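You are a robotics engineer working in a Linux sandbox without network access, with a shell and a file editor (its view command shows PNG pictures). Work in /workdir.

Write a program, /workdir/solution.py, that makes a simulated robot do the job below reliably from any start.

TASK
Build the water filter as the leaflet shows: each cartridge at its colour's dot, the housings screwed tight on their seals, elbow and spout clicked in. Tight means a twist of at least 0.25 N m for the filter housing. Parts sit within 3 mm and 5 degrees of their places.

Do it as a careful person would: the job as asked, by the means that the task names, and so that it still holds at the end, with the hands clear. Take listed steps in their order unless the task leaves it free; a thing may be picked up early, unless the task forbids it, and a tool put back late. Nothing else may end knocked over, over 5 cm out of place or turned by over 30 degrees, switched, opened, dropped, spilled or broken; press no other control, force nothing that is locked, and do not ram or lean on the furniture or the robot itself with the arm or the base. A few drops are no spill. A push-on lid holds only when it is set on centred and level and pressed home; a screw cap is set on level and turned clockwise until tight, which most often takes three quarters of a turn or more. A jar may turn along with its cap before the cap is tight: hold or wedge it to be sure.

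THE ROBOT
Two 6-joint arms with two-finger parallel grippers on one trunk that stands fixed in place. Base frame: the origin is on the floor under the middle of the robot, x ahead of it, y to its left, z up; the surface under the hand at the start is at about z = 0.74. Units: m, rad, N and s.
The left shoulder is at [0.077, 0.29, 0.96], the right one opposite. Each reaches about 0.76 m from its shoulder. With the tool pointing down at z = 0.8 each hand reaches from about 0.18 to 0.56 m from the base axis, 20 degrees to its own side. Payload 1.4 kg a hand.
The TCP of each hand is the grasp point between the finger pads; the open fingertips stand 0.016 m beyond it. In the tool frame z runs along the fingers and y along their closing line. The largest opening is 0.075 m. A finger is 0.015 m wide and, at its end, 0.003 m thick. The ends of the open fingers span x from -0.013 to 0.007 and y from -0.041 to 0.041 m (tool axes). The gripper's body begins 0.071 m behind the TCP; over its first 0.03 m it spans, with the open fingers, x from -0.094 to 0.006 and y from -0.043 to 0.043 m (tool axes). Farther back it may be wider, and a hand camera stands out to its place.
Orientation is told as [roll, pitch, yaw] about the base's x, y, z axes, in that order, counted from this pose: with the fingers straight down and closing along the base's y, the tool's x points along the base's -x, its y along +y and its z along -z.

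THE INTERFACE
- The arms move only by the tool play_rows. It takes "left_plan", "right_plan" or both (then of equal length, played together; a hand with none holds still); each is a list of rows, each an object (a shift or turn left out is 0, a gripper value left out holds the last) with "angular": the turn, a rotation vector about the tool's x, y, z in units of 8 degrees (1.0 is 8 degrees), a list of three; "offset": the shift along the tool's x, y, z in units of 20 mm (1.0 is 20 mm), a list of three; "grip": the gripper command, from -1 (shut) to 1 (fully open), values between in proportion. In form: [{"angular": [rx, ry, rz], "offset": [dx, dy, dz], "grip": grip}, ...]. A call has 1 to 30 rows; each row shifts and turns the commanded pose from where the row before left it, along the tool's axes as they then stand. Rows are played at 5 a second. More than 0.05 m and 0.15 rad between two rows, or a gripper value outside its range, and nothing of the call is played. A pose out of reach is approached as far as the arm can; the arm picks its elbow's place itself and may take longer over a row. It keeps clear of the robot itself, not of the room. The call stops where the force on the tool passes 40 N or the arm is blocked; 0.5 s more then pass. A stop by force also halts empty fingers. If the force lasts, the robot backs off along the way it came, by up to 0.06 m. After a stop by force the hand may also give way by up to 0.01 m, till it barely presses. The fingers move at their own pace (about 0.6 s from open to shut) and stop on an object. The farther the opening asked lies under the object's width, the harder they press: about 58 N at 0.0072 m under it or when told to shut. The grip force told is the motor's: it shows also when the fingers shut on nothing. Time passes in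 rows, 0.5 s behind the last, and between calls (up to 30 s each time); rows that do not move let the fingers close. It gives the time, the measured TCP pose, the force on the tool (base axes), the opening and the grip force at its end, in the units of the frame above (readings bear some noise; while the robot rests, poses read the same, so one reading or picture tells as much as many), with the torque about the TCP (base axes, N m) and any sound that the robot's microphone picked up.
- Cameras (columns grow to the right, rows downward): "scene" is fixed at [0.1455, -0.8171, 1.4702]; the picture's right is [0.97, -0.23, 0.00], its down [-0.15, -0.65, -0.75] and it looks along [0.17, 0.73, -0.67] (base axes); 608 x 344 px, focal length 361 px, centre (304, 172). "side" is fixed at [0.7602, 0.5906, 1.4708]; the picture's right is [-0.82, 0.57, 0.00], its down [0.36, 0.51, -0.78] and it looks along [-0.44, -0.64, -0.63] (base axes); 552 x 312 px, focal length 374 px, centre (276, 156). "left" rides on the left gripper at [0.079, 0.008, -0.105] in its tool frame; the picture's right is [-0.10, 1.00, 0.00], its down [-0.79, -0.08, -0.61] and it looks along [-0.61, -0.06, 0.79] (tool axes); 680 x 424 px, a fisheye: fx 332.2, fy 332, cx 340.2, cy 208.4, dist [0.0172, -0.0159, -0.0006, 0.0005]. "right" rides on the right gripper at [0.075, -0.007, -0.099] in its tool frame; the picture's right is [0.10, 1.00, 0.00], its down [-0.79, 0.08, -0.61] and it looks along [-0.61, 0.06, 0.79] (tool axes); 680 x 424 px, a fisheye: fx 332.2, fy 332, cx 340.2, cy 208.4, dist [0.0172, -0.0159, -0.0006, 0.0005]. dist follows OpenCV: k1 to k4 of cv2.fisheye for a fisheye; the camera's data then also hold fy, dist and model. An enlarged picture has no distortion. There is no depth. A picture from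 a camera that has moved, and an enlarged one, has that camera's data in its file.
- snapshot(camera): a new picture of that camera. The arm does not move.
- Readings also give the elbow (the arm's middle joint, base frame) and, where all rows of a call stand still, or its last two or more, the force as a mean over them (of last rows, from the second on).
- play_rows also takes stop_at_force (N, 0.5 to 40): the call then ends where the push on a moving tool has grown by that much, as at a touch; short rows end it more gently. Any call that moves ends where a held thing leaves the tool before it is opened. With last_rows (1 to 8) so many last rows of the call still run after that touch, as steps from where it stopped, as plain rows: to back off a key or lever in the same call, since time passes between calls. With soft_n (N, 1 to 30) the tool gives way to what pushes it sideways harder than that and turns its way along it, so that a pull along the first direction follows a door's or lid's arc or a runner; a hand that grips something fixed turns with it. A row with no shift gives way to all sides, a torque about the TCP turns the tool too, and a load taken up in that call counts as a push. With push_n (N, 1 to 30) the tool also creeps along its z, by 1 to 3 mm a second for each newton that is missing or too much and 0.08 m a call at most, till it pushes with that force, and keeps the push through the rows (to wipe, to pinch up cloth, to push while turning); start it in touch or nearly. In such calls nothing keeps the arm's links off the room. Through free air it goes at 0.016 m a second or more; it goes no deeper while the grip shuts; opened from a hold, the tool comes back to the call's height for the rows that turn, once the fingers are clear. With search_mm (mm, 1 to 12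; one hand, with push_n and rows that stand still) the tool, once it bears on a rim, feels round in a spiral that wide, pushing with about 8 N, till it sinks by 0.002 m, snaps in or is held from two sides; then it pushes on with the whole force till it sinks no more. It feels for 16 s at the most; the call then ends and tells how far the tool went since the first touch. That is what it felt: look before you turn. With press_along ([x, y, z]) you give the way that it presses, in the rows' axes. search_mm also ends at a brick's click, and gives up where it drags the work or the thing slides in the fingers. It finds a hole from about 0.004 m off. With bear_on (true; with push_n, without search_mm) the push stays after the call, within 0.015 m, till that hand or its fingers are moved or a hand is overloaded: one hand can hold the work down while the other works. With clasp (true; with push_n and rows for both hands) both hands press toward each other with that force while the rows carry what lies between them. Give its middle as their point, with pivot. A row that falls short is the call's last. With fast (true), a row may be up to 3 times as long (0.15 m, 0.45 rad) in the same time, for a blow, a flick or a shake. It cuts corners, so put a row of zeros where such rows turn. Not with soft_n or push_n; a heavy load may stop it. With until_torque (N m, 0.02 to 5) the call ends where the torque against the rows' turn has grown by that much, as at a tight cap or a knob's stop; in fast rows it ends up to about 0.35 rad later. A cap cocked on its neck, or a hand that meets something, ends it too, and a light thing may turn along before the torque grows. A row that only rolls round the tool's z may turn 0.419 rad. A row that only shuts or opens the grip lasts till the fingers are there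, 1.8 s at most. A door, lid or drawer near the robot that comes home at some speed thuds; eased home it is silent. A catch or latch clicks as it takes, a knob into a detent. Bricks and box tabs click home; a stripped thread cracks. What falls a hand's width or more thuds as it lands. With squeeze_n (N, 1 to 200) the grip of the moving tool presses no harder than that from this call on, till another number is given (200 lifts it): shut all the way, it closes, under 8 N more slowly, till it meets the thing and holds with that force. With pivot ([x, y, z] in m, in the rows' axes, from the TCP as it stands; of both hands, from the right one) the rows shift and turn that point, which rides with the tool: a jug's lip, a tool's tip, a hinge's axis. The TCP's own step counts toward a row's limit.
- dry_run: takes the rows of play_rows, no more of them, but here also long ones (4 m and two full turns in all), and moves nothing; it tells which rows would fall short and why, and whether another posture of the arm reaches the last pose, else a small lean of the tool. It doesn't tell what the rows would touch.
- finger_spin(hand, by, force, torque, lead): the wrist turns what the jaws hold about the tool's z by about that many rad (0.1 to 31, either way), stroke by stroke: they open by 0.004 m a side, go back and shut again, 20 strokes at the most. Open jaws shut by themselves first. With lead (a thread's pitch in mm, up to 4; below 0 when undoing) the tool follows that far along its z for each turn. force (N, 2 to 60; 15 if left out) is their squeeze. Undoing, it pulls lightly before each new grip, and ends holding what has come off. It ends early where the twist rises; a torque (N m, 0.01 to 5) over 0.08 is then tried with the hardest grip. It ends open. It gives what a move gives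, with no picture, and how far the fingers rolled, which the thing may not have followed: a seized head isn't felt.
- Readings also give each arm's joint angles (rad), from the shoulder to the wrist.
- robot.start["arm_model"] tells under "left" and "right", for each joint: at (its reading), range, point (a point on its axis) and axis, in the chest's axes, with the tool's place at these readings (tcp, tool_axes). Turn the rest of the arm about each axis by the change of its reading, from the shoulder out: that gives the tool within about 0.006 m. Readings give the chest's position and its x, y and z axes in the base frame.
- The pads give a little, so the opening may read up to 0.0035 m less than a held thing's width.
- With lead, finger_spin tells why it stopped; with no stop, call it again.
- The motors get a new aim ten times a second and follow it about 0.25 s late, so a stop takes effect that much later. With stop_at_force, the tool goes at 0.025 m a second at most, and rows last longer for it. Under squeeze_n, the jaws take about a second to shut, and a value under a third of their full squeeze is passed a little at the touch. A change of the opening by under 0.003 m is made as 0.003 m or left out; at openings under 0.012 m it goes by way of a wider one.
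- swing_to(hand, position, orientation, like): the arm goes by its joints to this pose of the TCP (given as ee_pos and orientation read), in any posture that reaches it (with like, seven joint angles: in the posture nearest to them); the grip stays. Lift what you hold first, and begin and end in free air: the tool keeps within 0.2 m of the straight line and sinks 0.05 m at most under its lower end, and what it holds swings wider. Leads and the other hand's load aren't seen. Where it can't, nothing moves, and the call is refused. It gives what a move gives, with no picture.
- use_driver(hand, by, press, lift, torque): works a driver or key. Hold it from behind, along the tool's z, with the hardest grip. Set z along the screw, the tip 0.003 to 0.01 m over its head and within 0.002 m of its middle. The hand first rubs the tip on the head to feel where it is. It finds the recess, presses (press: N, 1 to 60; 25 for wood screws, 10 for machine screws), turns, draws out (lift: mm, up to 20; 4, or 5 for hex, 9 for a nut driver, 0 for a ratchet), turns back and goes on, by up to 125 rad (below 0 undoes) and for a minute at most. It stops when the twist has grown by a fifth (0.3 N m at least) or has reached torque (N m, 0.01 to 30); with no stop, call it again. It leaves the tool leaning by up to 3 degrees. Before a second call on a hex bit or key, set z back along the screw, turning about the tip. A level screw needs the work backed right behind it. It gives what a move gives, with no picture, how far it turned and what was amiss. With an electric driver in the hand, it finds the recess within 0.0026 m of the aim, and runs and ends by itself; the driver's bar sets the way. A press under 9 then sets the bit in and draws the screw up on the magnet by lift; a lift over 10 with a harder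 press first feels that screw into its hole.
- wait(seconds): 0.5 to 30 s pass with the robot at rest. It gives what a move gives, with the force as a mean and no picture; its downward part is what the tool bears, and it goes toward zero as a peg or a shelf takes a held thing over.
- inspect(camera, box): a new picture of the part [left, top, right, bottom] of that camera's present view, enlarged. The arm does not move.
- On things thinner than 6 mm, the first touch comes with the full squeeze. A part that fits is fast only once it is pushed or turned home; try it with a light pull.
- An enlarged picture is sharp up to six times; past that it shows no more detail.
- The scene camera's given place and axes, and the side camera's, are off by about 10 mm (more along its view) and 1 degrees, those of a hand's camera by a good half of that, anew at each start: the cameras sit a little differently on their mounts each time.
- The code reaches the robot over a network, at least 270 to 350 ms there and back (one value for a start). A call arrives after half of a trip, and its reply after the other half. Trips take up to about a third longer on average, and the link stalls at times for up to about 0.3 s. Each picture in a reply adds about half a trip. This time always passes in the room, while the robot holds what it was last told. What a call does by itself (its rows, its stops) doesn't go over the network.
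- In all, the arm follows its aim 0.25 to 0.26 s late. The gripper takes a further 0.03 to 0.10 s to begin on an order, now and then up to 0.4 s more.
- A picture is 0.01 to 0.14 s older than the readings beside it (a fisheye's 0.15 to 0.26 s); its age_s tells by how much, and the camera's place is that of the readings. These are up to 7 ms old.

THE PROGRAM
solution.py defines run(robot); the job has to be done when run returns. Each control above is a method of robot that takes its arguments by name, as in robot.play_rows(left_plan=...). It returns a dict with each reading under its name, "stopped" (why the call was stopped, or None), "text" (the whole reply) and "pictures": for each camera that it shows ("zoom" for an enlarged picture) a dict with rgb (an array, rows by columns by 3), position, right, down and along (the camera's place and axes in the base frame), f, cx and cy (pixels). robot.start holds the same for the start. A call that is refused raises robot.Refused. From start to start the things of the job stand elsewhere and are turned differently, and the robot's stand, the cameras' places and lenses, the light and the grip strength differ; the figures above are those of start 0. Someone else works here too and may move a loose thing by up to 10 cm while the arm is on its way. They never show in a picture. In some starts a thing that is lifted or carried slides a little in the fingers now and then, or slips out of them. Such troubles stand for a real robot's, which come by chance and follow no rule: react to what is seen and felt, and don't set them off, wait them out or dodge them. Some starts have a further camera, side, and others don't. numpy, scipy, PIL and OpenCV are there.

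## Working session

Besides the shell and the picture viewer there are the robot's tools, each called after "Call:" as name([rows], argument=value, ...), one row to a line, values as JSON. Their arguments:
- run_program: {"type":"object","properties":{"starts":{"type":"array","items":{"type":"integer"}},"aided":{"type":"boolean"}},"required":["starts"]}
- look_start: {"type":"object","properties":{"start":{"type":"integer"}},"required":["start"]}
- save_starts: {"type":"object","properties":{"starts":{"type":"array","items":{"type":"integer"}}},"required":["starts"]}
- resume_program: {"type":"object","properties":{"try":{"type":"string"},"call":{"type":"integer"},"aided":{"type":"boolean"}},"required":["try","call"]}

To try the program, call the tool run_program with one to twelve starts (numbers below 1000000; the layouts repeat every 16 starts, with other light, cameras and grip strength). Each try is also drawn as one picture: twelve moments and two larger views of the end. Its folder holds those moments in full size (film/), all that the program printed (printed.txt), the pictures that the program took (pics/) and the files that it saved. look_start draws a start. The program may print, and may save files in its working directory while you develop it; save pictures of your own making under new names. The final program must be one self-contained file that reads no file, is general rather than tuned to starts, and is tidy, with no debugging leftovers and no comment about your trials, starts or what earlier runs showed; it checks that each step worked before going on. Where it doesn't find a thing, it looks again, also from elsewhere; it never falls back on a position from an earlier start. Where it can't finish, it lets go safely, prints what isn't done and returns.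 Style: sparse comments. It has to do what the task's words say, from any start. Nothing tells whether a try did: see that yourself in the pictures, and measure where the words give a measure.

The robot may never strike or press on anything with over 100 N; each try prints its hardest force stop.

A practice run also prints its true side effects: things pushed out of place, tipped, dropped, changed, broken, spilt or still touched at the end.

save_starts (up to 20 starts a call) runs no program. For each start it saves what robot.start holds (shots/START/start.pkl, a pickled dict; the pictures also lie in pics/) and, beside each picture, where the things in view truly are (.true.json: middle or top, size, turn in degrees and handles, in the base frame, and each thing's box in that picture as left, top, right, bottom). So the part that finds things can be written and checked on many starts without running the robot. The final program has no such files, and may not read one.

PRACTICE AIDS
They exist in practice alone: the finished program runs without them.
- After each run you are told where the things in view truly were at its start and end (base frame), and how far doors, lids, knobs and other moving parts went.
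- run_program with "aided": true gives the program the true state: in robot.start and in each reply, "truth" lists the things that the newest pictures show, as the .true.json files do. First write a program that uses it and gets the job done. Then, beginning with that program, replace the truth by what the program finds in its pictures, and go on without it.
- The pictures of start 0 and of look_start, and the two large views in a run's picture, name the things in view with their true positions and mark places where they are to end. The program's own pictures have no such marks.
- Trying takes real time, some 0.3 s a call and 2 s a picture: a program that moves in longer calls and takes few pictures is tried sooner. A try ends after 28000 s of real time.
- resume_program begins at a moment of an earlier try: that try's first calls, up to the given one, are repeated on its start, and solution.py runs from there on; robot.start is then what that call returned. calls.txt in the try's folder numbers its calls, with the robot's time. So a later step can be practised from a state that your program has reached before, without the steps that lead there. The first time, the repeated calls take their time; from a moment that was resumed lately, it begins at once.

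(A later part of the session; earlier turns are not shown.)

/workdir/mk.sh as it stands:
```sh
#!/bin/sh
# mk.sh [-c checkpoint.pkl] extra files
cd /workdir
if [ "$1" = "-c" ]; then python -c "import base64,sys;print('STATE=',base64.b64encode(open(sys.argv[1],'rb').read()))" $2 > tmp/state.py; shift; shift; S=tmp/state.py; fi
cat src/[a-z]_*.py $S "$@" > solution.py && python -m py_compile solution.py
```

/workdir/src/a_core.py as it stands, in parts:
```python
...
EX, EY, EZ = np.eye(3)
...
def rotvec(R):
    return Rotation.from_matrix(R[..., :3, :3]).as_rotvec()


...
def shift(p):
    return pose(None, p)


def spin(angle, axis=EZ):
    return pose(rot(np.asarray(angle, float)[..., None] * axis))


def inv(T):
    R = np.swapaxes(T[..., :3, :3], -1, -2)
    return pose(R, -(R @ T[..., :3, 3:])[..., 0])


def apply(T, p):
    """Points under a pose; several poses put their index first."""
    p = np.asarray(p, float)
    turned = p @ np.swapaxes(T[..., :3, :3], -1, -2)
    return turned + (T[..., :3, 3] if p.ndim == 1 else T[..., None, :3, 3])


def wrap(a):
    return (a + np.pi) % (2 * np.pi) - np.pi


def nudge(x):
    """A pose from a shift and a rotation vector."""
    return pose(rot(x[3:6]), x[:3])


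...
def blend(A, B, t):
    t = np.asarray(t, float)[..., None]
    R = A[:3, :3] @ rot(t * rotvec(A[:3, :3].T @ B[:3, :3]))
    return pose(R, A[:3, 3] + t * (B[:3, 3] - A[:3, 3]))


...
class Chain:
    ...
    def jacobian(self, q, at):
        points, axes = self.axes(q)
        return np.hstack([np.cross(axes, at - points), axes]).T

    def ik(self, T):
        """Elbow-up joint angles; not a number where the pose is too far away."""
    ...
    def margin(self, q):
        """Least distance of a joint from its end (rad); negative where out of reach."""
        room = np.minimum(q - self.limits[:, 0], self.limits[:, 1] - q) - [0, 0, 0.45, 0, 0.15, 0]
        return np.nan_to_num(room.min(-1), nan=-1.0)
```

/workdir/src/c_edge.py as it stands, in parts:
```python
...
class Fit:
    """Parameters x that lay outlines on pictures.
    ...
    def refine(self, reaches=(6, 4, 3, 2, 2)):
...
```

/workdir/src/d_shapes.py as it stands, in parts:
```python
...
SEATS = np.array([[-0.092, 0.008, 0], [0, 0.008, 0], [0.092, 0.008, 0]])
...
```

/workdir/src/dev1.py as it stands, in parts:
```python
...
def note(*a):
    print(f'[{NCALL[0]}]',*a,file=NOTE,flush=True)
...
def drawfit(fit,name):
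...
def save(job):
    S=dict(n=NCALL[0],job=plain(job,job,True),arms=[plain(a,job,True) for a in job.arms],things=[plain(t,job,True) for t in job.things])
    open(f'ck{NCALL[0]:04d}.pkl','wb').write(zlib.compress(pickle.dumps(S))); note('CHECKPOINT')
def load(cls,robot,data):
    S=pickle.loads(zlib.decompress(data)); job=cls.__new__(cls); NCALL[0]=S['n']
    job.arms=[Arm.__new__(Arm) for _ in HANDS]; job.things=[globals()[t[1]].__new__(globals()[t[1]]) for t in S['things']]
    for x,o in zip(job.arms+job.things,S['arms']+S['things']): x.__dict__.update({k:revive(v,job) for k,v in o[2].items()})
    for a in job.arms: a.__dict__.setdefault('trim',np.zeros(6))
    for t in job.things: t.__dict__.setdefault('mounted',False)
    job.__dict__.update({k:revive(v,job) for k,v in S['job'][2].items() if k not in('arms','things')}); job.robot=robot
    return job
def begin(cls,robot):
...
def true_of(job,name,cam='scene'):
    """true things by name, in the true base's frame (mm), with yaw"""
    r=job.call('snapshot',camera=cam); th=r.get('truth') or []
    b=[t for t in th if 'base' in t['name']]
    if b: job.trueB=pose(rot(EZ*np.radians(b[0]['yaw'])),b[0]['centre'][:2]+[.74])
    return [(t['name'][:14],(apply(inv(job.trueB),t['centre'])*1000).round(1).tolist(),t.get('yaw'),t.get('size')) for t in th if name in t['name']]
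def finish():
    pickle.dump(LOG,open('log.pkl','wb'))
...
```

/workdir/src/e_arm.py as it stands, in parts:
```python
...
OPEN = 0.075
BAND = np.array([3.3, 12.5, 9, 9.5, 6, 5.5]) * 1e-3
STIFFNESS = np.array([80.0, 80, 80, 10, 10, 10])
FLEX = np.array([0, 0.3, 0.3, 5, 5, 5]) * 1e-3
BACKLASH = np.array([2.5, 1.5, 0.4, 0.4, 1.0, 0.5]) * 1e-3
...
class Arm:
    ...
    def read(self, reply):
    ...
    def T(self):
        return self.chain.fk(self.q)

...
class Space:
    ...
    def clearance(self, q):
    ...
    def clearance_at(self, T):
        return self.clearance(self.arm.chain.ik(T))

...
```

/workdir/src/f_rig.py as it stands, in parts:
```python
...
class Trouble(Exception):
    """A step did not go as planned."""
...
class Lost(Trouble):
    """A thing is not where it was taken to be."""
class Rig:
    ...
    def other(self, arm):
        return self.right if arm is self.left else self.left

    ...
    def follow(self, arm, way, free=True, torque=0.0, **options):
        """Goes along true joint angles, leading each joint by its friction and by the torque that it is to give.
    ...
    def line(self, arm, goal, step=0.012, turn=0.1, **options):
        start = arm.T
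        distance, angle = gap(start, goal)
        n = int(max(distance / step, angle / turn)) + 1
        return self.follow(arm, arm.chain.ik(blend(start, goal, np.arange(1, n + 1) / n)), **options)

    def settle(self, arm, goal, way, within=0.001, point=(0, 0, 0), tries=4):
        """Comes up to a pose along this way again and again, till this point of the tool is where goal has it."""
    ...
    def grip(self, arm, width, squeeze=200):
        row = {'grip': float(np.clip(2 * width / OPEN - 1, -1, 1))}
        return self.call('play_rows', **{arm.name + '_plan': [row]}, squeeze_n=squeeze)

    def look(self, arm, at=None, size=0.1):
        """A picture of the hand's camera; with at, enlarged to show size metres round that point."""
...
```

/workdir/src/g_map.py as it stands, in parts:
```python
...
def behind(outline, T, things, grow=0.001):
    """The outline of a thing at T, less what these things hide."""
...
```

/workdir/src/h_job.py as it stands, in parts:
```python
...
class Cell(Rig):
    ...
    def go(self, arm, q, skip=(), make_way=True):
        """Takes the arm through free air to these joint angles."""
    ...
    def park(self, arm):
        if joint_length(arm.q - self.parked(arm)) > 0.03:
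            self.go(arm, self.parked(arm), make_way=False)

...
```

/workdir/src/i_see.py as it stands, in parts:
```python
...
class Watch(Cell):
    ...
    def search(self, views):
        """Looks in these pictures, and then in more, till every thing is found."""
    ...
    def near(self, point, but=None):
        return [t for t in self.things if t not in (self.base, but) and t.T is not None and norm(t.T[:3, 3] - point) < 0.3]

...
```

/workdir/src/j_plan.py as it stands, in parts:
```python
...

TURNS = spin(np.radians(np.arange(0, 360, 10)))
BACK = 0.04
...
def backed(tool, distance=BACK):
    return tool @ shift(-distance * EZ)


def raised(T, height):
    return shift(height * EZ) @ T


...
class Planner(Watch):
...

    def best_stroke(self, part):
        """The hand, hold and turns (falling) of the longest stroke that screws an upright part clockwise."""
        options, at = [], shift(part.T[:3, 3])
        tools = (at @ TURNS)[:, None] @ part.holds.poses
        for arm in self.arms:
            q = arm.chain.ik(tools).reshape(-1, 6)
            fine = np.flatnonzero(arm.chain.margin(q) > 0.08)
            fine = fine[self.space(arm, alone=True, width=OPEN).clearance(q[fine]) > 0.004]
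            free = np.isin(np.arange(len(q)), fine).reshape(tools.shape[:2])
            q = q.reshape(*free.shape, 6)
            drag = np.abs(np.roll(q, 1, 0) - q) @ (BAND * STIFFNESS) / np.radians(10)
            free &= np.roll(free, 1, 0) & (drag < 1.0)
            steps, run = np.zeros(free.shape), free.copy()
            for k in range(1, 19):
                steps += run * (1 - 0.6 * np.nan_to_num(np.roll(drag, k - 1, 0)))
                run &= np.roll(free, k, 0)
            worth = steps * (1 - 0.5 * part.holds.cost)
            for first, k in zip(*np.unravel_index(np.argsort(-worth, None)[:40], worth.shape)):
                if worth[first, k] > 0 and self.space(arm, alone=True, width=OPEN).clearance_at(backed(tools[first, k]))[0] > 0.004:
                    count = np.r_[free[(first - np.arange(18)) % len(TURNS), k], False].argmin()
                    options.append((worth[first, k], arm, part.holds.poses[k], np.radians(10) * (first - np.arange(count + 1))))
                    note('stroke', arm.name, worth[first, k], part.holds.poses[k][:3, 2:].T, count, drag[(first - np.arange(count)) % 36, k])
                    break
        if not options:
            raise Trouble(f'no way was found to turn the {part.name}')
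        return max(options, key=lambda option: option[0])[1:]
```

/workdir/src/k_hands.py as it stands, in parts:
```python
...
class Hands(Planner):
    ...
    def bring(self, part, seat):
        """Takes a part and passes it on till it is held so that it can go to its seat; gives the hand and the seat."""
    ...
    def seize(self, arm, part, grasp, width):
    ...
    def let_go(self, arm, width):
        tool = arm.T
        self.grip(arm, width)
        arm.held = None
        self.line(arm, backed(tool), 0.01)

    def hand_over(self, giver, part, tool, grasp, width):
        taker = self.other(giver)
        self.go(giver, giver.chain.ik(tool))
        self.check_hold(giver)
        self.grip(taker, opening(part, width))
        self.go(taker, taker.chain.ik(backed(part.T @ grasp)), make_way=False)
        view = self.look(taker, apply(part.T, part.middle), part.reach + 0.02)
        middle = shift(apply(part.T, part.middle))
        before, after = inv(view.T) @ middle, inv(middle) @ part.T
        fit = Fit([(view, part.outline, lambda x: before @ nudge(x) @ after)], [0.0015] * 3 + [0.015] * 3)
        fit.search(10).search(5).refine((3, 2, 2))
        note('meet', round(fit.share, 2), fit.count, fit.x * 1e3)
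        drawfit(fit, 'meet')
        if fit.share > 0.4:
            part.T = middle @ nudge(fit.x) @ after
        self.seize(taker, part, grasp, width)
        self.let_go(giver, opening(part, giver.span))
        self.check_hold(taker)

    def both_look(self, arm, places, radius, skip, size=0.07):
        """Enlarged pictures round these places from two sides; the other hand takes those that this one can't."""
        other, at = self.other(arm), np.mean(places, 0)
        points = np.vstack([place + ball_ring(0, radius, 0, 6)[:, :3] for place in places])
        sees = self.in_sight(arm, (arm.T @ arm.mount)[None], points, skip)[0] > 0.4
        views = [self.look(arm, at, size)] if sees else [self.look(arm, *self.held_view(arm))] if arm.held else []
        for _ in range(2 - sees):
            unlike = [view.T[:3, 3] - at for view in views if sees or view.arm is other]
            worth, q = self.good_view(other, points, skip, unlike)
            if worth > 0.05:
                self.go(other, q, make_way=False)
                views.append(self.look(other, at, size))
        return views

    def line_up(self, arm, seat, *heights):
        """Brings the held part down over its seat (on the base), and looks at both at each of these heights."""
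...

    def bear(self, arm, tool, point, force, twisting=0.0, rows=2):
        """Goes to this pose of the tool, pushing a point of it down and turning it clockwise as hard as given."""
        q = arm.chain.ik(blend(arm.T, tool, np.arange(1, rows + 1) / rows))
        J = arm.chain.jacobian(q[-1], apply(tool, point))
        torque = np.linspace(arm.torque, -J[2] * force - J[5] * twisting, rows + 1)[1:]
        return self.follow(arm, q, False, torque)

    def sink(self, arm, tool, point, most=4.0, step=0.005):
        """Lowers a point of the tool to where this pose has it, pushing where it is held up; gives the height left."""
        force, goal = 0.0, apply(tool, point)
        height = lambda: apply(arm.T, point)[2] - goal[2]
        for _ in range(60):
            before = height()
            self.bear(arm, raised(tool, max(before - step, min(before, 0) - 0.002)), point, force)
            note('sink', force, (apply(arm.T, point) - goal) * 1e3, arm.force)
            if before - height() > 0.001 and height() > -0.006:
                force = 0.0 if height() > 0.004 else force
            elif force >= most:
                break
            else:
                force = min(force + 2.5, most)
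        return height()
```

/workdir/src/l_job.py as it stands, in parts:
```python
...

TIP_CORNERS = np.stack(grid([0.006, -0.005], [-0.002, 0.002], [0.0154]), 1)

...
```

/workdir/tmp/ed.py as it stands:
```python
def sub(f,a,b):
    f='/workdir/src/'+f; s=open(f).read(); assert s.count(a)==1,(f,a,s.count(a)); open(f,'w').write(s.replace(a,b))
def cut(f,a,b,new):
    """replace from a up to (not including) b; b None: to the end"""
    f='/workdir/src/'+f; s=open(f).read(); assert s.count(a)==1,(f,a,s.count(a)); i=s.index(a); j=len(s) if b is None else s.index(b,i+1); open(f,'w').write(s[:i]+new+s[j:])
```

Call:
resume_program(try="runs/037_start20", call=429, aided=true)

```text
start 20: the program ran to its end; ended at 982 s after 152 calls; force stops 0; side effects: none; picture: runs/038_start20/film.png
truly, at the start (base frame, m): water filter base middle [0.491, 0.054, 0.77], turned -89.0 degrees; red seal middle [0.36, 0.074, 0.751], turned -90.0 degrees; white filter cartridge middle [0.456, -0.34, 0.789], turned 118.0 degrees; red seal middle [0.36, -0.016, 0.751], turned -90.0 degrees; black filter cartridge middle [0.372, -0.185, 0.789], turned -150.0 degrees; red seal middle [0.36, -0.106, 0.751], turned -90.0 degrees; green filter cartridge middle [0.357, -0.326, 0.789], turned 12.0 degrees; filter housing middle [0.356, 0.335, 0.769], turned 27.0 degrees; filter housing middle [0.505, 0.492, 0.769], turned 94.0 degrees; filter housing middle [0.508, 0.314, 0.769], turned 20.0 degrees; swan-neck spout middle [0.558, -0.195, 0.747], turned -94.0 degrees; blue inlet elbow middle [0.569, -0.308, 0.748], turned -119.0 degrees; wooden rest middle [0.36, -0.016, 0.744], turned -90.0 degrees; leaflet middle [0.718, 0.142, 0.873], turned -91.0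 degrees
truly, at the end (base frame, m): water filter base middle [0.492, 0.055, 0.77], turned -89.0 degrees; red seal middle [0.497, 0.147, 0.772], turned -50.0 degrees; white filter cartridge middle [0.498, 0.147, 0.835], turned 100.0 degrees; red seal middle [0.5, 0.055, 0.772], turned -159.0 degrees; black filter cartridge middle [0.5, 0.055, 0.835], turned -139.0 degrees; red seal middle [0.502, -0.037, 0.772], turned -114.0 degrees; green filter cartridge middle [0.502, -0.037, 0.835], turned 73.0 degrees; filter housing middle [0.498, 0.147, 0.832], turned -159.0 degrees; filter housing middle [0.505, 0.492, 0.769], turned 94.0 degrees; filter housing middle [0.508, 0.314, 0.769], turned 20.0 degrees; swan-neck spout middle [0.558, -0.195, 0.747], turned -94.0 degrees; blue inlet elbow middle [0.569, -0.308, 0.748], turned -119.0 degrees; leaflet middle [0.718, 0.142, 0.873], turned -91.0 degrees; wooden rest middle [0.355, -0.017, 0.744], turned -88.0 degrees
```

```bash
cd /workdir && cat runs/038_start20/note.txt | cut -c1-130 | head -120
```

```text
[429] stroke left 17.13745356181121 [[ 0.     -0.1736 -0.9848]
 [ 0.      0.001   0.0948]] 18 [0.0826 0.0835 0.0834 0.0822 0.08   0.0767 0.0727 0.0723 0.0763 0.0796 0.0819 0.0832 0.0833 0.0824 
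[429] stroke right 3.4696377644377514 [[ 0.     -0.866  -0.5   ]
 [ 0.      0.0005  0.0941]] 5 [0.7025 0.4102 0.1927 0.4712 0.7739]
[433] base 0.89 79 [-1.0181 -0.8237  5.6892  0.5363 -0.6441 -1.049   0.0093 -0.4046 -3.0444]
[435] w 0.0552
[435] CHECKPOINT
[436] 7 tq 0.06 M 0.07 behind 0.003 [-1.8  0.3 -2.1] 
[437] 14 tq 0.08 M 0.11 behind 0.005 [-2.6  0.3 -2.3] 
[438] 21 tq 0.08 M 0.12 behind 0.004 [-2.3  0.2 -2.5] 
[439] 28 tq 0.11 M 0.12 behind 0.007 [-2.6  0.7 -2.8] 
[440] 34 tq 0.05 M 0.12 behind 0.001 [-2.5  0.8 -2.7] 
[441] 41 tq 0.08 M 0.14 behind 0.003 [-2.9  0.4 -3. ] 
[442] 48 tq 0.1 M 0.13 behind 0.005 [-2.5  0.7 -2.9] 
[443] 55 tq 0.1 M 0.08 behind 0.005 [-2.6  1.  -3. ] 
[444] 62 tq 0.09 M 0.09 behind 0.003 [-2.5  1.1 -3.2] 
[445] 69 tq 0.09 M 0.1 behind 0.004 [-2.1  1.  -2.8] 
[446] 76 tq 0.09 M 0.13 behind 0.003 [-1.9  0.8 -2.9] 
[447] 83 tq 0.08 M 0.12 behind 0.002 [-2.   1.3 -3.1] 
[448] 89 tq 0.1 M 0.1 behind 0.003 [-1.7  1.2 -3. ] 
[449] 96 tq 0.1 M 0.12 behind 0.005 [-0.8  2.  -2.7] 
[450] 103 tq 0.08 M 0.13 behind 0.002 [-1.   1.2 -2.8] 
[451] 110 tq 0.07 M 0.06 behind 0.0 [-0.9  1.  -3.1] 
[452] 117 tq 0.11 M 0.1 behind 0.004 [-0.9  1.3 -3.1] 
[453] 124 tq 0.07 M 0.11 behind -0.0 [-0.9  1.  -3.3] 
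[454] 131 tq 0.06 M 0.08 behind -0.001 [-0.8  1.5 -3.4] 
[455] 138 tq 0.15 M 0.11 behind 0.007 [-0.6  1.  -3.5] 
[456] 144 tq 0.1 M 0.16 behind 0.001 [-0.7  1.  -3.4] 
[457] 151 tq 0.09 M 0.11 behind 0.001 [-1.4  1.3 -3.5] 
[458] 158 tq 0.12 M 0.09 behind 0.003 [-0.7  0.7 -3.6] 
[459] 165 tq 0.01 M 0.13 behind -0.005 [-1.4  1.8 -4. ] 
[460] 172 tq 0.09 M 0.08 behind 0.004 [-1.1  0.9 -3.9] 
[461] 179 tq 0.05 M 0.11 behind 0.0 [-0.5 -0.  -3.7] 
[463] ('filter housing', [-91.9, 7.6, 97.0], 32.0) -89.0
[469] w 0.0552
[469] CHECKPOINT
[470] 186 tq 0.04 M 0.13 behind -0.001 [-0.8 -0.2  0.5] 
[471] 193 tq 0.06 M 0.1 behind 0.002 [-1.4  0.3 -0.3] 
[472] 199 tq 0.08 M 0.12 behind 0.004 [-1.   0.6 -0.3] 
[473] 206 tq 0.06 M 0.13 behind 0.001 [-0.9  0.   0.1] 
[474] 213 tq 0.11 M 0.15 behind 0.007 [-0.9  0.2 -0.4] 
[475] 220 tq 0.11 M 0.09 behind 0.007 [-1.1  0.3 -0.4] 
[476] 227 tq 0.1 M 0.05 behind 0.005 [-0.8  0.3 -0.6] 
[477] 234 tq 0.07 M 0.12 behind 0.002 [-1.1  0.3 -0.7] 
[478] 241 tq 0.13 M 0.08 behind 0.008 [-1.   0.2 -0.6] 
[479] 248 tq 0.07 M 0.11 behind 0.002 [-0.8  0.3 -0.6] 
[480] 254 tq 0.05 M 0.09 behind -0.001 [-0.8 -0.  -0.8] 
[481] 261 tq 0.12 M 0.11 behind 0.006 [-0.6 -0.  -0.5] 
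[482] 268 tq 0.1 M 0.12 behind 0.005 [-1.2  0.2 -1.2] 
[483] 275 tq 0.1 M 0.09 behind 0.003 [-0.9 -0.7 -0.7] 
[484] 282 tq 0.07 M 0.14 behind 0.001 [-1.2 -0.4 -1. ] 
[485] 289 tq 0.09 M 0.08 behind 0.003 [-1.2 -0.3 -1. ] 
[486] 296 tq 0.05 M 0.13 behind -0.002 [-1.2 -0.3 -1. ] 
[487] 303 tq 0.05 M 0.13 behind -0.002 [-0.2 -1.1 -0.9] 
[488] 309 tq 0.03 M 0.1 behind -0.003 [-0.9 -0.9 -1.2] 
[489] 316 tq 0.05 M 0.1 behind -0.0 [-1.2 -0.7 -1.4] 
[490] 323 tq 0.05 M 0.05 behind -0.001 [-2.2 -0.8 -1.5] 
[491] 330 tq 0.1 M 0.15 behind 0.003 [-1.5 -0.9 -1.3] 
[492] 337 tq 0.1 M 0.14 behind 0.002 [-1.8 -0.7 -1.3] 
[493] 344 tq 0.07 M 0.04 behind 0.001 [-2.9 -0.4 -1.7] 
[494] 351 tq 0.11 M 0.09 behind 0.005 [-2.1 -0.2 -1.4] 
[495] 358 tq 0.12 M 0.1 behind 0.006 [-2.8  0.1 -1.4] 
[497] ('filter housing', [-91.9, 7.6, 96.0], -147.0) -89.0
[505] w 0.0555
[505] CHECKPOINT
[506] 364 tq 0.12 M 0.1 behind 0.008 [-1.8  0.7 -3.8] 
[507] 371 tq 0.11 M 0.12 behind 0.007 [-1.5  1.7 -3.9] 
[508] 378 tq 0.15 M 0.11 behind 0.01 [-1.9  1.  -3.9] 
[509] 385 tq 0.1 M 0.13 behind 0.005 [-1.8  1.  -3.9] 
[510] 392 tq 0.11 M 0.1 behind 0.006 [-1.6  1.  -3.9] 
[511] 399 tq 0.11 M 0.1 behind 0.006 [-1.2  1.3 -4.1] 
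[512] 406 tq 0.08 M 0.12 behind 0.003 [-1.1  1.7 -3.8] 
[513] 413 tq 0.11 M 0.13 behind 0.005 [-1.   1.2 -3.9] 
[514] 419 tq 0.08 M 0.13 behind 0.002 [-1.   1.  -4.1] 
[515] 426 tq 0.12 M 0.16 behind 0.007 [-0.4  1.7 -4.2] 
[516] 433 tq 0.13 M 0.12 behind 0.005 [-0.9  0.7 -4.4] 
[517] 440 tq 0.11 M 0.15 behind 0.003 [-0.9  1.  -4.6] 
[518] 447 tq 0.13 M 0.08 behind 0.006 [-0.3  1.  -4. ] 
[519] 454 tq 0.07 M 0.13 behind 0.001 [-0.1  2.  -4.3] 
[520] 461 tq 0.09 M 0.13 behind 0.0 [-0.2  1.4 -4.6] 
[521] 468 tq 0.11 M 0.12 behind 0.001 [-0.7  1.  -4.7] 
[522] 474 tq 0.05 M 0.16 behind -0.002 [-1.5  1.9 -5. ] 
[523] 481 tq 0.14 M 0.07 behind 0.006 [-0.1  1.  -4.3] 
[524] 488 tq 0.09 M 0.11 behind 0.002 [ 0.6  0.6 -4.4] 
[525] 495 tq 0.06 M 0.11 behind -0.0 [-1.1  1.  -5. ] 
[526] 502 tq 0.07 M 0.03 behind 0.001 [-0.4  0.7 -4.5] 
[527] 509 tq 0.08 M 0.08 behind 0.002 [-1.4  0.8 -5. ] 
[528] 516 tq 0.08 M 0.09 behind 0.001 [-1.6  0.3 -5.1] 
[529] 523 tq 0.08 M 0.07 behind 0.002 [-1.3  0.2 -4.7] 
[530] 529 tq 0.07 M 0.08 behind 0.001 [-1.7  0.2 -5.1] 
[531] 536 tq 0.06 M 0.09 behind -0.0 [-1.6  0.3 -5.2] 
[533] ('filter housing', [-91.9, 7.6, 94.0], 35.0) -89.0
[540] w 0.0555
[540] CHECKPOINT
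[541] 543 tq 0.09 M 0.15 behind 0.004 [-1.6  0.8 -0. ] 
[542] 550 tq 0.08 M 0.14 behind 0.005 [-1.1  0.6  0. ] 
[543] 557 tq 0.11 M 0.11 behind 0.006 [-1.1  0.3  0.1] 
[544] 564 tq 0.09 M 0.13 behind 0.005 [-1.4  0.6 -0.2] 
[545] 571 tq 0.09 M 0.1 behind 0.004 [-1.4  0.5 -0.7] 
[546] 578 tq 0.09 M 0.11 behind 0.004 [-0.7  0.8  0.4] 
[547] 584 tq 0.1 M 0.13 behind 0.004 [-0.9  0.7  0.2] 
[548] 591 tq 0.1 M 0.14 behind 0.005 [-1.   0.8  0.2] 
[549] 598 tq 0.08 M 0.09 behind 0.002 [-1.2  0.7 -0.3] 
[550] 605 tq 0.11 M 0.11 behind 0.006 [-1.1  0.4 -0.6] 
[551] 612 tq 0.12 M 0.11 behind 0.006 [-1.4  0.5 -0.8] 
[552] 619 tq 0.12 M 0.09 behind 0.007 [-1.1  0.4 -0.9] 
[553] 626 tq 0.09 M 0.13 behind 0.003 [-1.1  0.5 -0.7] 
[554] 633 tq 0.11 M 0.13 behind 0.005 [-0.6 -0.  -0.4] 
[555] 639 tq 0.11 M 0.11 behind 0.005 [-0.8  0.5 -0.7] 
[556] 646 tq 0.08 M 0.07 behind 0.002 [-0.4  0.4 -0.7] 
[557] 653 tq 0.07 M 0.11 behind 0.0 [-0.4  0.3 -0.8] 
[558] 660 tq 0.08 M 0.12 behind 0.002 [-0.5  0.1 -0.9] 
[559] 667 tq 0.09 M 0.06 behind 0.002 [-0.4  0.1 -1. ] 
[560] 674 tq 0.1 M 0.08 behind 0.003 [-0.6  0.3 -1.2] 
[561] 681 tq 0.09 M 0.12 behind 0.004 [-0.8  0.7 -1.3] 
[562] 688 tq 0.03 M 0.09 behind -0.002 [-1.   0.3 -1.1] 
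[563] 694 tq 0.05 M 0.07 behind -0.001 [-1.4  0.6 -1.4] 
[564] 701 tq 0.09 M 0.13 behind 0.001 [-1.8  0.1 -1.6] 
[565] 708 tq 0.06 M 0.11 behind 0.0 [-1.2  0.8 -1.4] 
[566] 715 tq 0.14 M 0.07 behind 0.008 [-1.3  0.5 -1.5] 
```

```bash
cd /workdir && cat runs/038_start20/note.txt | cut -c1-130 | tail -n +121; python - <<'E'
import pickle
L=pickle.load(open('/workdir/runs/038_start20/log.pkl','rb'))
print(L[-6]['r']['text']); print([ (l['n'],l['r']['text'][-200:]) for l in L if 'sound' in l['r']['text'].lower() or 'heard' in l['r']['text'].lower()][:3])
print([t for l in L[-1:] for t in l['r']['truth'] if 'housing' in t['name']][:1])
E
```

```text
[568] ('filter housing', [-91.9, 7.6, 93.0], -144.0) -89.0
[573] w 0.0555
[573] CHECKPOINT
[574] 722 tq 0.14 M 0.18 behind 0.009 [-0.1  0.8 -1.1] 
[575] 729 tq 0.42 M 0.41 behind 0.04 [-1.1  0.3 -1.7] 
[576] 736 tq 0.94 M 0.93 behind 0.091 [-1.2  0.1 -1.8] 
[578] ('filter housing', [-91.9, 7.6, 92.0], -159.0) -89.0
[581] ('filter housing', [-91.9, 7.6, 92.0], -159.0)
[581] CHECKPOINT
time_s: 977.2
left_ee_pos: [0.4952, 0.1405, 0.8767]
left_orientation: [0.01, -0.223, 0.515]
left_force: [3.2, -3.0, 3.3]
left_moment: [0.44, 0.46, 0.92]
left_gripper_width: 0.0555
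left_grasp_force: 52.9
left_joint angles: [0.344, 0.789, 0.0, 1.117, 1.094, 1.745, 0.848]
left_elbow: [0.255, 0.23, 1.146]
right_ee_pos: [0.2709, -0.4337, 1.0611]
right_orientation: [-0.054, -0.322, -0.346]
right_force: [0.3, 0.0, 0.3]
right_moment: [0.02, 0.01, 0.02]
right_gripper_width: 0.054
right_grasp_force: 0.0
right_joint angles: [-0.538, -0.169, 0.0, 1.648, 1.337, 1.564, -0.183]
right_elbow: [0.039, -0.2869, 1.22]
left joints allow a turn about the tool's z of: [2.967, -1.222]
chest position: [-0.0001, -0.0001, 0.9599]
chest axes: [[1.0, 0.0, 0.0], [0.0, 1.0, 0.0001], [0.0, -0.0001, 1.0]]
[]
[{'name': 'filter housing', 'centre': [0.498, 0.147, 0.832], 'size': [0.058, 0.058, 0.117], 'yaw': -159.0, 'tilt': 0, 'foot_top_z': [0.774, 0.891]}]
```

```bash
cd /workdir
cat > exp7.py <<'E'
def run(robot):
    c=begin(Job,robot)
    try:
        h=c.housings[0]; h.T=c.base.T@shift(SEATS[0]+EZ*.034)
        arm,hold,turns=c.best_stroke(h)
        tools=lambda a: shift(h.T[:3,3])@spin(a)@hold
        at=h.T[:3,3]; c.go(arm,arm.chain.ik(backed(tools(turns[2]))))
        for sq in (6,10,15,60):
            c.line(arm,tools(turns[2]))
            c.settle(arm,tools(turns[2]),tools(turns[2])[:3,2]); r=c.grip(arm,0,sq); note('w',sq,arm.width,r['left_grasp_force']); out=[]
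            for a in turns[2]-np.arange(1,11)*.035:
                r=c.bear(arm,tools(a),inv(hold)[:3,3],2,0.0,rows=1)
                M=arm.moment+np.cross(arm.T[:3,3]-at,arm.force); out.append(round(M[2],2))
                if 'crack' in r['text'] or 'sound' in r['text']: note(r['text'][-200:])
            note(out,r['left_grasp_force'],true_of(c,'housing')[0][:3],true_of(c,'base')[0][2])
            c.grip(arm,OPEN)
        c.line(arm,backed(arm.T))
    except Exception: note(traceback.format_exc()); print('EXC'); save(c)
    finish()
E
sh mk.sh -c runs/038_start20/ck0581.pkl src/dev1.py exp7.py
```

```text
(no output)
```

Call:
resume_program(try="runs/038_start20", call=581, aided=true)

```text
start 20: the program ran to its end; ended at 1067 s after 71 calls; force stops 0; side effects: none; picture: runs/039_start20/film.png
truly, at the start (base frame, m): water filter base middle [0.491, 0.054, 0.77], turned -89.0 degrees; red seal middle [0.36, 0.074, 0.751], turned -90.0 degrees; white filter cartridge middle [0.456, -0.34, 0.789], turned 118.0 degrees; red seal middle [0.36, -0.016, 0.751], turned -90.0 degrees; black filter cartridge middle [0.372, -0.185, 0.789], turned -150.0 degrees; red seal middle [0.36, -0.106, 0.751], turned -90.0 degrees; green filter cartridge middle [0.357, -0.326, 0.789], turned 12.0 degrees; filter housing middle [0.356, 0.335, 0.769], turned 27.0 degrees; filter housing middle [0.505, 0.492, 0.769], turned 94.0 degrees; filter housing middle [0.508, 0.314, 0.769], turned 20.0 degrees; swan-neck spout middle [0.558, -0.195, 0.747], turned -94.0 degrees; blue inlet elbow middle [0.569, -0.308, 0.748], turned -119.0 degrees; wooden rest middle [0.36, -0.016, 0.744], turned -90.0 degrees; leaflet middle [0.718, 0.142, 0.873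], turned -91.0 degrees
truly, at the end (base frame, m): water filter base middle [0.486, 0.055, 0.77], turned -92.0 degrees; red seal middle [0.497, 0.146, 0.772], turned -55.0 degrees; white filter cartridge middle [0.498, 0.146, 0.835], turned 97.0 degrees; red seal middle [0.494, 0.054, 0.772], turned -162.0 degrees; black filter cartridge middle [0.494, 0.054, 0.835], turned -142.0 degrees; red seal middle [0.49, -0.037, 0.772], turned -118.0 degrees; green filter cartridge middle [0.491, -0.038, 0.835], turned 70.0 degrees; filter housing middle [0.497, 0.146, 0.832], turned -165.0 degrees; filter housing middle [0.505, 0.492, 0.769], turned 94.0 degrees; filter housing middle [0.508, 0.314, 0.769], turned 20.0 degrees; swan-neck spout middle [0.558, -0.195, 0.747], turned -94.0 degrees; blue inlet elbow middle [0.569, -0.308, 0.748], turned -119.0 degrees; leaflet middle [0.718, 0.142, 0.873], turned -91.0 degrees; wooden rest middle [0.355, -0.017, 0.744], turned -88.0 degrees
```

```bash
cd /workdir && cat runs/039_start20/note.txt | sed 's/np.float64//g' | cut -c1-230 | tail -n +5
```

```text
[585] w 6 0.0564 6.2
[597] [(0.22), (0.26), (0.14), (0.13), (0.1), (0.3), (0.28), (0.34), (0.41), (0.51)] 8.9 ('filter housing', [-91.9, 7.6, 92.0], -159.0) -89.0
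[602] w 10 0.0561 11.2
[614] [(0.28), (0.31), (0.37), (0.24), (0.29), (0.3), (0.43), (0.41), (0.5), (0.52)] 10.9 ('filter housing', [-91.9, 7.6, 92.0], -160.0) -89.0
[619] w 15 0.0561 11.3
[631] [(0.32), (0.35), (0.33), (0.28), (0.18), (0.35), (0.5), (0.61), (0.61), (0.6)] 16.2 ('filter housing', [-91.9, 7.6, 92.0], -160.0) -89.0
[638] w 60 0.0555 52.6
[650] [(0.32), (0.59), (0.89), (1.08), (1.16), (0.94), (0.83), (0.84), (0.91), (0.98)] 49.4 ('filter housing', [-91.3, 7.8, 92.0], -165.0) -92.0
```

```bash
cd /workdir && python - <<'E'
exec(open('/workdir/tmp/ed.py').read())
cut('j_plan.py','    def best_stroke',None,'''    def best_stroke(self, part):
        """The hand, hold and turns (falling) of a long stroke that screws an upright part in, and its easiest turn."""
        options, tools = [], (shift(part.T[:3, 3]) @ TURNS)[:, None] @ part.holds.poses
        for arm in self.arms:
            space, q = self.space(arm, alone=True, width=OPEN), arm.chain.ik(tools)
            drag = np.nan_to_num(np.abs(np.roll(q, 1, 0) - q) @ FRICTION / NOTCH, nan=9)
            free = arm.chain.margin(q) > 0.08
            free[free] = space.clearance(q[free]) > 0.004
            free &= np.roll(free, 1, 0) & (drag < 1.0)
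            runs = np.cumprod([np.roll(free, k, 0) for k in range(18)], 0)
            worth = (runs * [1 - 0.6 * np.roll(drag, k, 0) for k in range(18)]).sum(0) * (1 - 0.5 * part.holds.cost)
            worth[free] *= space.clearance_at(backed(tools[free])) > 0.004
            first, k = np.unravel_index(worth.argmax(), worth.shape)
            notches = first - np.arange(runs[:, first, k].sum() + 1)
            if worth[first, k] > 0:
                easiest = notches[drag[notches[:-1], k].argmin()]
                options.append((worth[first, k], arm, part.holds.poses[k], NOTCH * notches, NOTCH * easiest))
        if not options:
            raise Trouble(f'no way was found to turn the {part.name}')
        return max(options, key=lambda option: option[0])[1:]
''')
sub('j_plan.py',"TURNS = spin(np.radians(np.arange(0, 360, 10)))","NOTCH = np.radians(10)\nTURNS = spin(NOTCH * np.arange(36))")
sub('e_arm.py',"FLEX = np","FRICTION = BAND * STIFFNESS\nFLEX = np")
cut('k_hands.py',"        view = self.look(taker, apply(part.T, part.middle), part.reach + 0.02)","        self.seize(taker","        self.take_aim(taker, part)\n")
sub('k_hands.py',"    def both_look(",'''    def take_aim(self, arm, part):
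        """Corrects the pose of a part that is held or mounted by what this hand's camera shows."""
        view = self.look(arm, apply(part.T, part.middle), part.reach + 0.02)
        middle = shift(apply(part.T, part.middle))
        before, after = inv(view.T) @ middle, inv(middle) @ part.T
        outline = behind(part.outline, part.T, self.near(part.T[:3, 3], part))
        fit = Fit([(view, outline, lambda x: before @ nudge(x) @ after)], [0.0015] * 3 + [0.012] * 3)
        fit.search(10).search(5).refine((3, 2, 2))
        note('aim', round(fit.share, 2), fit.count, fit.x * 1e3)
        drawfit(fit, 'aim')
        if fit.share > 0.4:
            part.T = middle @ nudge(fit.x) @ after

    def both_look(''')
cut('k_hands.py','    def bear','    def sink','''    def bear(self, arm, tools, point, force, **options):
        """Goes through these poses of the tool, pushing a point of it down as hard as given."""
        q = arm.chain.ik(tools)
        torque = np.array([-force * arm.chain.jacobian(each, at)[2] for each, at in zip(q, apply(tools, point))])
        torque[0] = (torque[0] + arm.torque) / 2
        return self.follow(arm, q, False, torque, **options)

''')
sub('k_hands.py',"            self.bear(arm, raised(tool, max(before - step, min(before, 0) - 0.002)), point, force)","            self.bear(arm, blend(arm.T, raised(tool, max(before - step, min(before, 0) - 0.002)), [0.5, 1]), point, force)")
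s=open('/workdir/src/l_job.py').read()
s+='''
    def fit_housing(self, housing, place):
        arm, seat = self.bring(housing, shift(place + EZ * THREAD_START))
        self.line_up(arm, seat, housing.rise, 0.016)
        tool, end = self.base.T @ seat @ arm.grasp, inv(arm.grasp)[:3, 3]
        self.settle(arm, raised(tool, 0.011), -EZ, 0.001, end)
        note('left', self.sink(arm, tool, end, 5))
        self.let_go(arm, OPEN)
        housing.mounted, housing.T = True, self.base.T @ seat

    def screw(self, housing):
        """Turns a housing clockwise, stroke by stroke, till it is tight."""
        arm, hold, turns, easiest = self.best_stroke(housing)
        note('stroke', arm.name, hold[:3, 2], np.degrees(turns[[0, -1]]), np.degrees(easiest))
        self.park(self.other(arm))
        self.grip(arm, OPEN)
        self.go(arm, arm.chain.ik(backed(shift(housing.T[:3, 3]) @ spin(turns[0]) @ hold)))
        seat = housing.T
        self.take_aim(arm, housing)
        axis, housing.T = shift(np.r_[apply(housing.T, 0.05 * EZ)[:2], seat[2, 3]]), seat
        tool = lambda turn: axis @ spin(turn) @ hold
        turn_now = lambda near: near + wrap(rotvec(arm.T @ inv(tool(near)))[2])
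        self.line(arm, tool(turns[0]))
        at, total = turns[0], 0.0
        for _ in range(30):
            self.grip(arm, 0, 25)
            if abs(arm.width - 2 * housing.RADIUS) > 0.004:
                raise Lost(housing)
            try:
                self.bear(arm, tool(np.arange(at, turns[-1], -0.1)), inv(hold)[:3, 3], 4, until_torque=0.3)
                stopped = False
            except Stopped:
                stopped = True
            reached = turn_now((at + turns[-1]) / 2)
            total += at - reached
            note('turned', np.degrees(total), stopped, (arm.T @ inv(hold) - axis)[:3, 3] * 1e3, arm.moment)
            self.grip(arm, OPEN)
            at = easiest if stopped else turns[0]
            self.follow(arm, arm.chain.ik(tool(np.linspace(reached, at, int(abs(at - reached) / 0.12) + 2))))
            if stopped and self.tighten(arm, tool, turn_now, at):
                break
            if total > 8 * np.pi:
                break
        self.let_go(arm, OPEN)

    def tighten(self, arm, tool, turn_now, at):
        """Twists with a set torque; tells whether the housing stood up to it."""
        rate = (arm.chain.ik(tool(at - 0.01)) - arm.chain.ik(tool(at))) / 0.01
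        lead, drag = TWIST / (rate ** 2 @ STIFFNESS), np.abs(rate) @ FRICTION
        self.grip(arm, 0, 45)
        for _ in range(4):
            now = arm.q + rate * (turn_now(at) - at) * 0
            self.follow(arm, now + rate * lead * np.array([[0.5], [1], [1], [1]]), False)
            twisting = rate @ (STIFFNESS * (arm.aim - arm.reading)) - drag
            note('tighten', lead, drag, twisting, arm.moment + np.cross(arm.T[:3, 3] - (tool(0.0)[:3, 3] + tool(np.pi)[:3, 3]) / 2, arm.force), turn_now(at) - at)
            if twisting > 0.7 * TWIST:
                return True
        return False
'''
s=s.replace("TIP_CORNERS =","THREAD_START, TWIST = 0.0395, 0.65\nTIP_CORNERS =")
open('/workdir/src/l_job.py','w').write(s)
E
cat > exp7.py <<'E'
def run(robot):
    c=begin(Job,robot)
    try:
        c.housings[0].T=c.base.T@shift(SEATS[0]+EZ*.034)
        for k in (1,2):
            h=c.housings[k]; c.fit_housing(h,SEATS[k]); note(true_of(c,'housing')); save(c)
            c.screw(h); note(true_of(c,'housing'),true_of(c,'base')); save(c)
    except Exception: note(traceback.format_exc()); print('EXC'); save(c)
    finish()
E
sh mk.sh -c runs/038_start20/ck0581.pkl src/dev1.py exp7.py
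```

```text
(no output)
```

Call:
resume_program(try="runs/038_start20", call=581, aided=true)

```text
start 20: the program ran to its end; ended at 1366 s after 153 calls; force stops 0; side effects: none; picture: runs/040_start20/film.png
truly, at the start (base frame, m): water filter base middle [0.491, 0.054, 0.77], turned -89.0 degrees; red seal middle [0.36, 0.074, 0.751], turned -90.0 degrees; white filter cartridge middle [0.456, -0.34, 0.789], turned 118.0 degrees; red seal middle [0.36, -0.016, 0.751], turned -90.0 degrees; black filter cartridge middle [0.372, -0.185, 0.789], turned -150.0 degrees; red seal middle [0.36, -0.106, 0.751], turned -90.0 degrees; green filter cartridge middle [0.357, -0.326, 0.789], turned 12.0 degrees; filter housing middle [0.356, 0.335, 0.769], turned 27.0 degrees; filter housing middle [0.505, 0.492, 0.769], turned 94.0 degrees; filter housing middle [0.508, 0.314, 0.769], turned 20.0 degrees; swan-neck spout middle [0.558, -0.195, 0.747], turned -94.0 degrees; blue inlet elbow middle [0.569, -0.308, 0.748], turned -119.0 degrees; wooden rest middle [0.36, -0.016, 0.744], turned -90.0 degrees; leaflet middle [0.718, 0.142, 0.873], turned -91.0 degrees
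truly, at the end (base frame, m): water filter base middle [0.491, 0.054, 0.77], turned -91.0 degrees; red seal middle [0.499, 0.146, 0.772], turned -52.0 degrees; white filter cartridge middle [0.5, 0.146, 0.835], turned 99.0 degrees; red seal middle [0.5, 0.054, 0.772], turned -161.0 degrees; black filter cartridge middle [0.499, 0.054, 0.835], turned -140.0 degrees; red seal middle [0.499, -0.037, 0.772], turned -116.0 degrees; green filter cartridge middle [0.499, -0.038, 0.835], turned 72.0 degrees; filter housing middle [0.5, 0.146, 0.832], turned -161.0 degrees; filter housing middle [0.499, -0.038, 0.832], turned 167.0 degrees; filter housing middle [0.499, 0.054, 0.832], turned 178.0 degrees; swan-neck spout middle [0.558, -0.195, 0.747], turned -94.0 degrees; blue inlet elbow middle [0.569, -0.308, 0.748], turned -119.0 degrees; wooden rest middle [0.355, -0.017, 0.744], turned -88.0 degrees; leaflet middle [0.718, 0.142, 0.873], turned -91.0 degrees
```

```bash
cd /workdir && cat runs/040_start20/note.txt | sed 's/np.float64//g' | grep -v '\] base' | cut -c1-200
```

```text
[584] pick housing left 0.86 [0.6435 1.5301 0.    ]
[587] seize [ 0.2658 -0.2625 -1.7994  0.3731  2.4489  3.0771] 0.0558 0.056
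[589] gauge 0.71 57 [ 0.6894  0.1314 -1.2203 -0.074  -0.0947 -3.5597] []
[596] gauge 0.62 462 [ 1.4565 -0.3383  4.0386  0.1182 -0.12   -7.8829] [ 1.0684  0.0355 -3.0794  1.8838 -0.8174 -2.9743 -0.4301  2.7124 -0.062 ]
[603] gauge 0.73 323 [ 2.3459  0.7701  0.5509 -1.2465  5.7949  9.0325] [-0.0203 -0.1902  0.4976  0.8791 -0.8974  1.7046 -0.6485  1.0926  0.0101]
[608] sink 0.0 [ 0.6348 -1.1515  5.2724] [-0.5  1.3  3.3]
[609] sink 0.0 [ 0.6404 -0.285   3.3788] [-3.1  2.9  2.4]
[610] sink 0.0 [ 0.9215 -0.1039  2.4743] [-5.6  5.8  6.6]
[611] sink 2.5 [-0.1098  0.9058 -1.0246] [-1.8  3.7  6.4]
[612] sink 2.5 [ 0.2014  0.9821 -1.3231] [-4.3  4.6  7.1]
[613] sink 5.0 [ 0.7574  0.4458 -1.4027] [-1.4  2.6  9.3]
[613] left -0.0014027397934438524
[616] [('filter housing', [-91.9, 7.6, 92.0], -159.0, [0.058, 0.058, 0.117]), ('filter housing', [-436.7, 20.6, 29.0], 94.0, [0.058, 0.058, 0.117]), ('filter housing', [0.1, 8.0, 98.0], -169.0, [0.058
[616] CHECKPOINT
[616] stroke left [ 0.     -0.1736 -0.9848] [130. -50.] 70.0
[621] aim 0.74 114 [ 0.8129  0.2132  2.4035 -0.1804 -3.1408  0.0023]
[625] turned 177.14073946579617 False [ 2.5505  1.8479 -5.9011] [-0.4  -0.54  0.12]
[630] turned 353.6816359208769 False [1.5783 0.2113 5.0482] [-0.24  0.06  0.11]
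[634] STOPPED stopped in row 27 (left hand): the torque grew by the amount asked; the commanded pose is now the measured one
[634] turned 493.507565180918 True [ 0.3031 -0.0241  3.2242] [-0.03 -0.3  -0.08]
[638] tighten 0.06775638665546257 0.07283713705852847 0.1330636310276238 [-0.0049 -0.1012  0.1287] -0.04261252407170879
[639] tighten 0.06775638665546257 0.07283713705852847 0.11354299900395294 [0.1602 0.0942 0.1097] -0.09811186202049171
[640] tighten 0.06775638665546257 0.07283713705852847 0.12436779859061393 [0.1175 0.0356 0.0893] -0.1532310339729488
[641] tighten 0.06775638665546257 0.07283713705852847 0.1253503740717517 [ 0.0788 -0.0478  0.0731] -0.20813013165067762
[643] turned 607.2692159512495 False [ 2.793   2.4954 -3.4551] [-0.53 -0.52  0.06]
[648] turned 781.5608474564807 False [-0.8566  0.5575 -1.6779] [-0.36 -0.48  0.71]
[652] STOPPED stopped in row 27 (left hand): the torque grew by the amount asked; the commanded pose is now the measured one
[652] turned 916.2085760649172 True [-0.6054  0.171  -1.0833] [0.2  0.48 0.02]
[656] tighten 0.06775638665546257 0.07283713705852847 0.5514775115278098 [-0.0032 -0.097   0.556 ] -0.013825249517490867
[660] [('filter housing', [-92.0, 9.0, 92.0], -161.0, [0.058, 0.058, 0.117]), ('filter housing', [-438.0, 14.0, 29.0], 94.0, [0.058, 0.058, 0.117]), ('filter housing', [0.0, 8.0, 92.0], 178.0, [0.058,
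[660] CHECKPOINT
[663] pick housing left 0.65 [-1.6356  1.0601  0.    ]
[666] seize [ 0.289  -0.4741 -1.6263  2.9013 -3.3303  2.2183] 0.0558 0.056
[668] gauge 0.48 80 [  0.0594   0.2488  -0.2468  -0.3559 -18.6182   1.0604] []
[675] gauge 0.76 533 [ -0.7118   0.0998  -1.0494   3.023   14.1741 -16.5981] [  0.6667   0.8662 -23.5114  -1.4413  -1.5407  -0.945    0.7547  -1.7941   0.1318]
[682] gauge 0.65 457 [ 0.4838  0.9925  0.1629  0.4785 -4.0095 -4.0164] [-0.1868 -1.0541 -1.8998 -1.4283 -1.0664 -0.8447 -1.1663 -1.1058 -0.0203]
[687] sink 0.0 [-1.3236  0.5029  3.8505] [0.4 1.9 1.6]
[688] sink 0.0 [-0.6625  0.4076 -0.7692] [-1.   2.6  5.7]
[689] sink 0.0 [-0.6009  0.4075 -0.6981] [-1.5  1.5  3. ]
[690] sink 2.5 [-0.7365 -0.4661 -1.3378] [-0.8  2.7  7.8]
[691] sink 5.0 [-0.0617 -0.7223 -0.7073] [-1.6  1.   4.4]
[691] left -0.0007072512212658033
[694] [('filter housing', [-92.1, 7.4, 92.0], -161.0, [0.058, 0.058, 0.117]), ('filter housing', [91.9, 8.6, 98.0], 176.0, [0.058, 0.058, 0.117]), ('filter housing', [-0.1, 8.0, 92.0], 178.0, [0.058, 
[694] CHECKPOINT
[694] stroke right [ 0.     -0.342  -0.9397] [190.  40.] 130.0
[698] aim 0.62 114 [ 2.131   0.8876  1.8197  1.0145 -2.9876  0.0552]
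[701] turned 149.38618725939244 False [-4.4118  2.1425 -7.7418] [ 0.59 -0.42  0.08]
[705] STOPPED stopped in row 27 (right hand): the torque grew by the amount asked; the commanded pose is now the measured one
[705] turned 295.6953016847312 True [-2.8445  1.3669  2.0028] [ 0.15 -0.19  0.  ]
[709] tighten 0.05806855552727285 0.16263741786791722 0.10560401596805677 [-0.0616  0.2242  0.1075] -0.03404817750978273
[710] tighten 0.05806855552727285 0.16263741786791722 0.11441698060544739 [-0.1557  0.1794  0.1349] -0.08005013817137607
[711] tighten 0.05806855552727285 0.16263741786791722 0.1872206741359028 [-0.1054  0.0079  0.0798] -0.12371068262042906
[712] tighten 0.05806855552727285 0.16263741786791722 0.15117502323851542 [-0.1149 -0.0013  0.0894] -0.16941787843018785
[714] turned 381.75335783565515 False [-1.9325 -0.1855 -3.5231] [ 0.37 -0.34  0.03]
[718] turned 529.9892843836024 False [-1.706   0.9435  3.0302] [ 0.44 -0.48  0.1 ]
[722] turned 679.0744325458425 False [-3.0005  1.8286  0.2086] [ 0.39 -0.39  0.07]
[726] STOPPED stopped in row 11 (right hand): the torque grew by the amount asked; the commanded pose is now the measured one
[726] turned 726.7694172148275 True [-2.0627  0.7785 -0.0356] [-0.1  -0.04 -0.01]
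[730] tighten 0.05806855552727285 0.16263741786791722 0.5795974049373782 [0.1303 0.0973 0.563 ] -0.015853551459798165
[734] [('filter housing', [-92.1, 7.4, 92.0], -161.0, [0.058, 0.058, 0.117]), ('filter housing', [91.8, 9.6, 92.0], 167.0, [0.058, 0.058, 0.117]), ('filter housing', [-0.1, 8.0, 92.0], 178.0, [0.058, 
[734] CHECKPOINT
```

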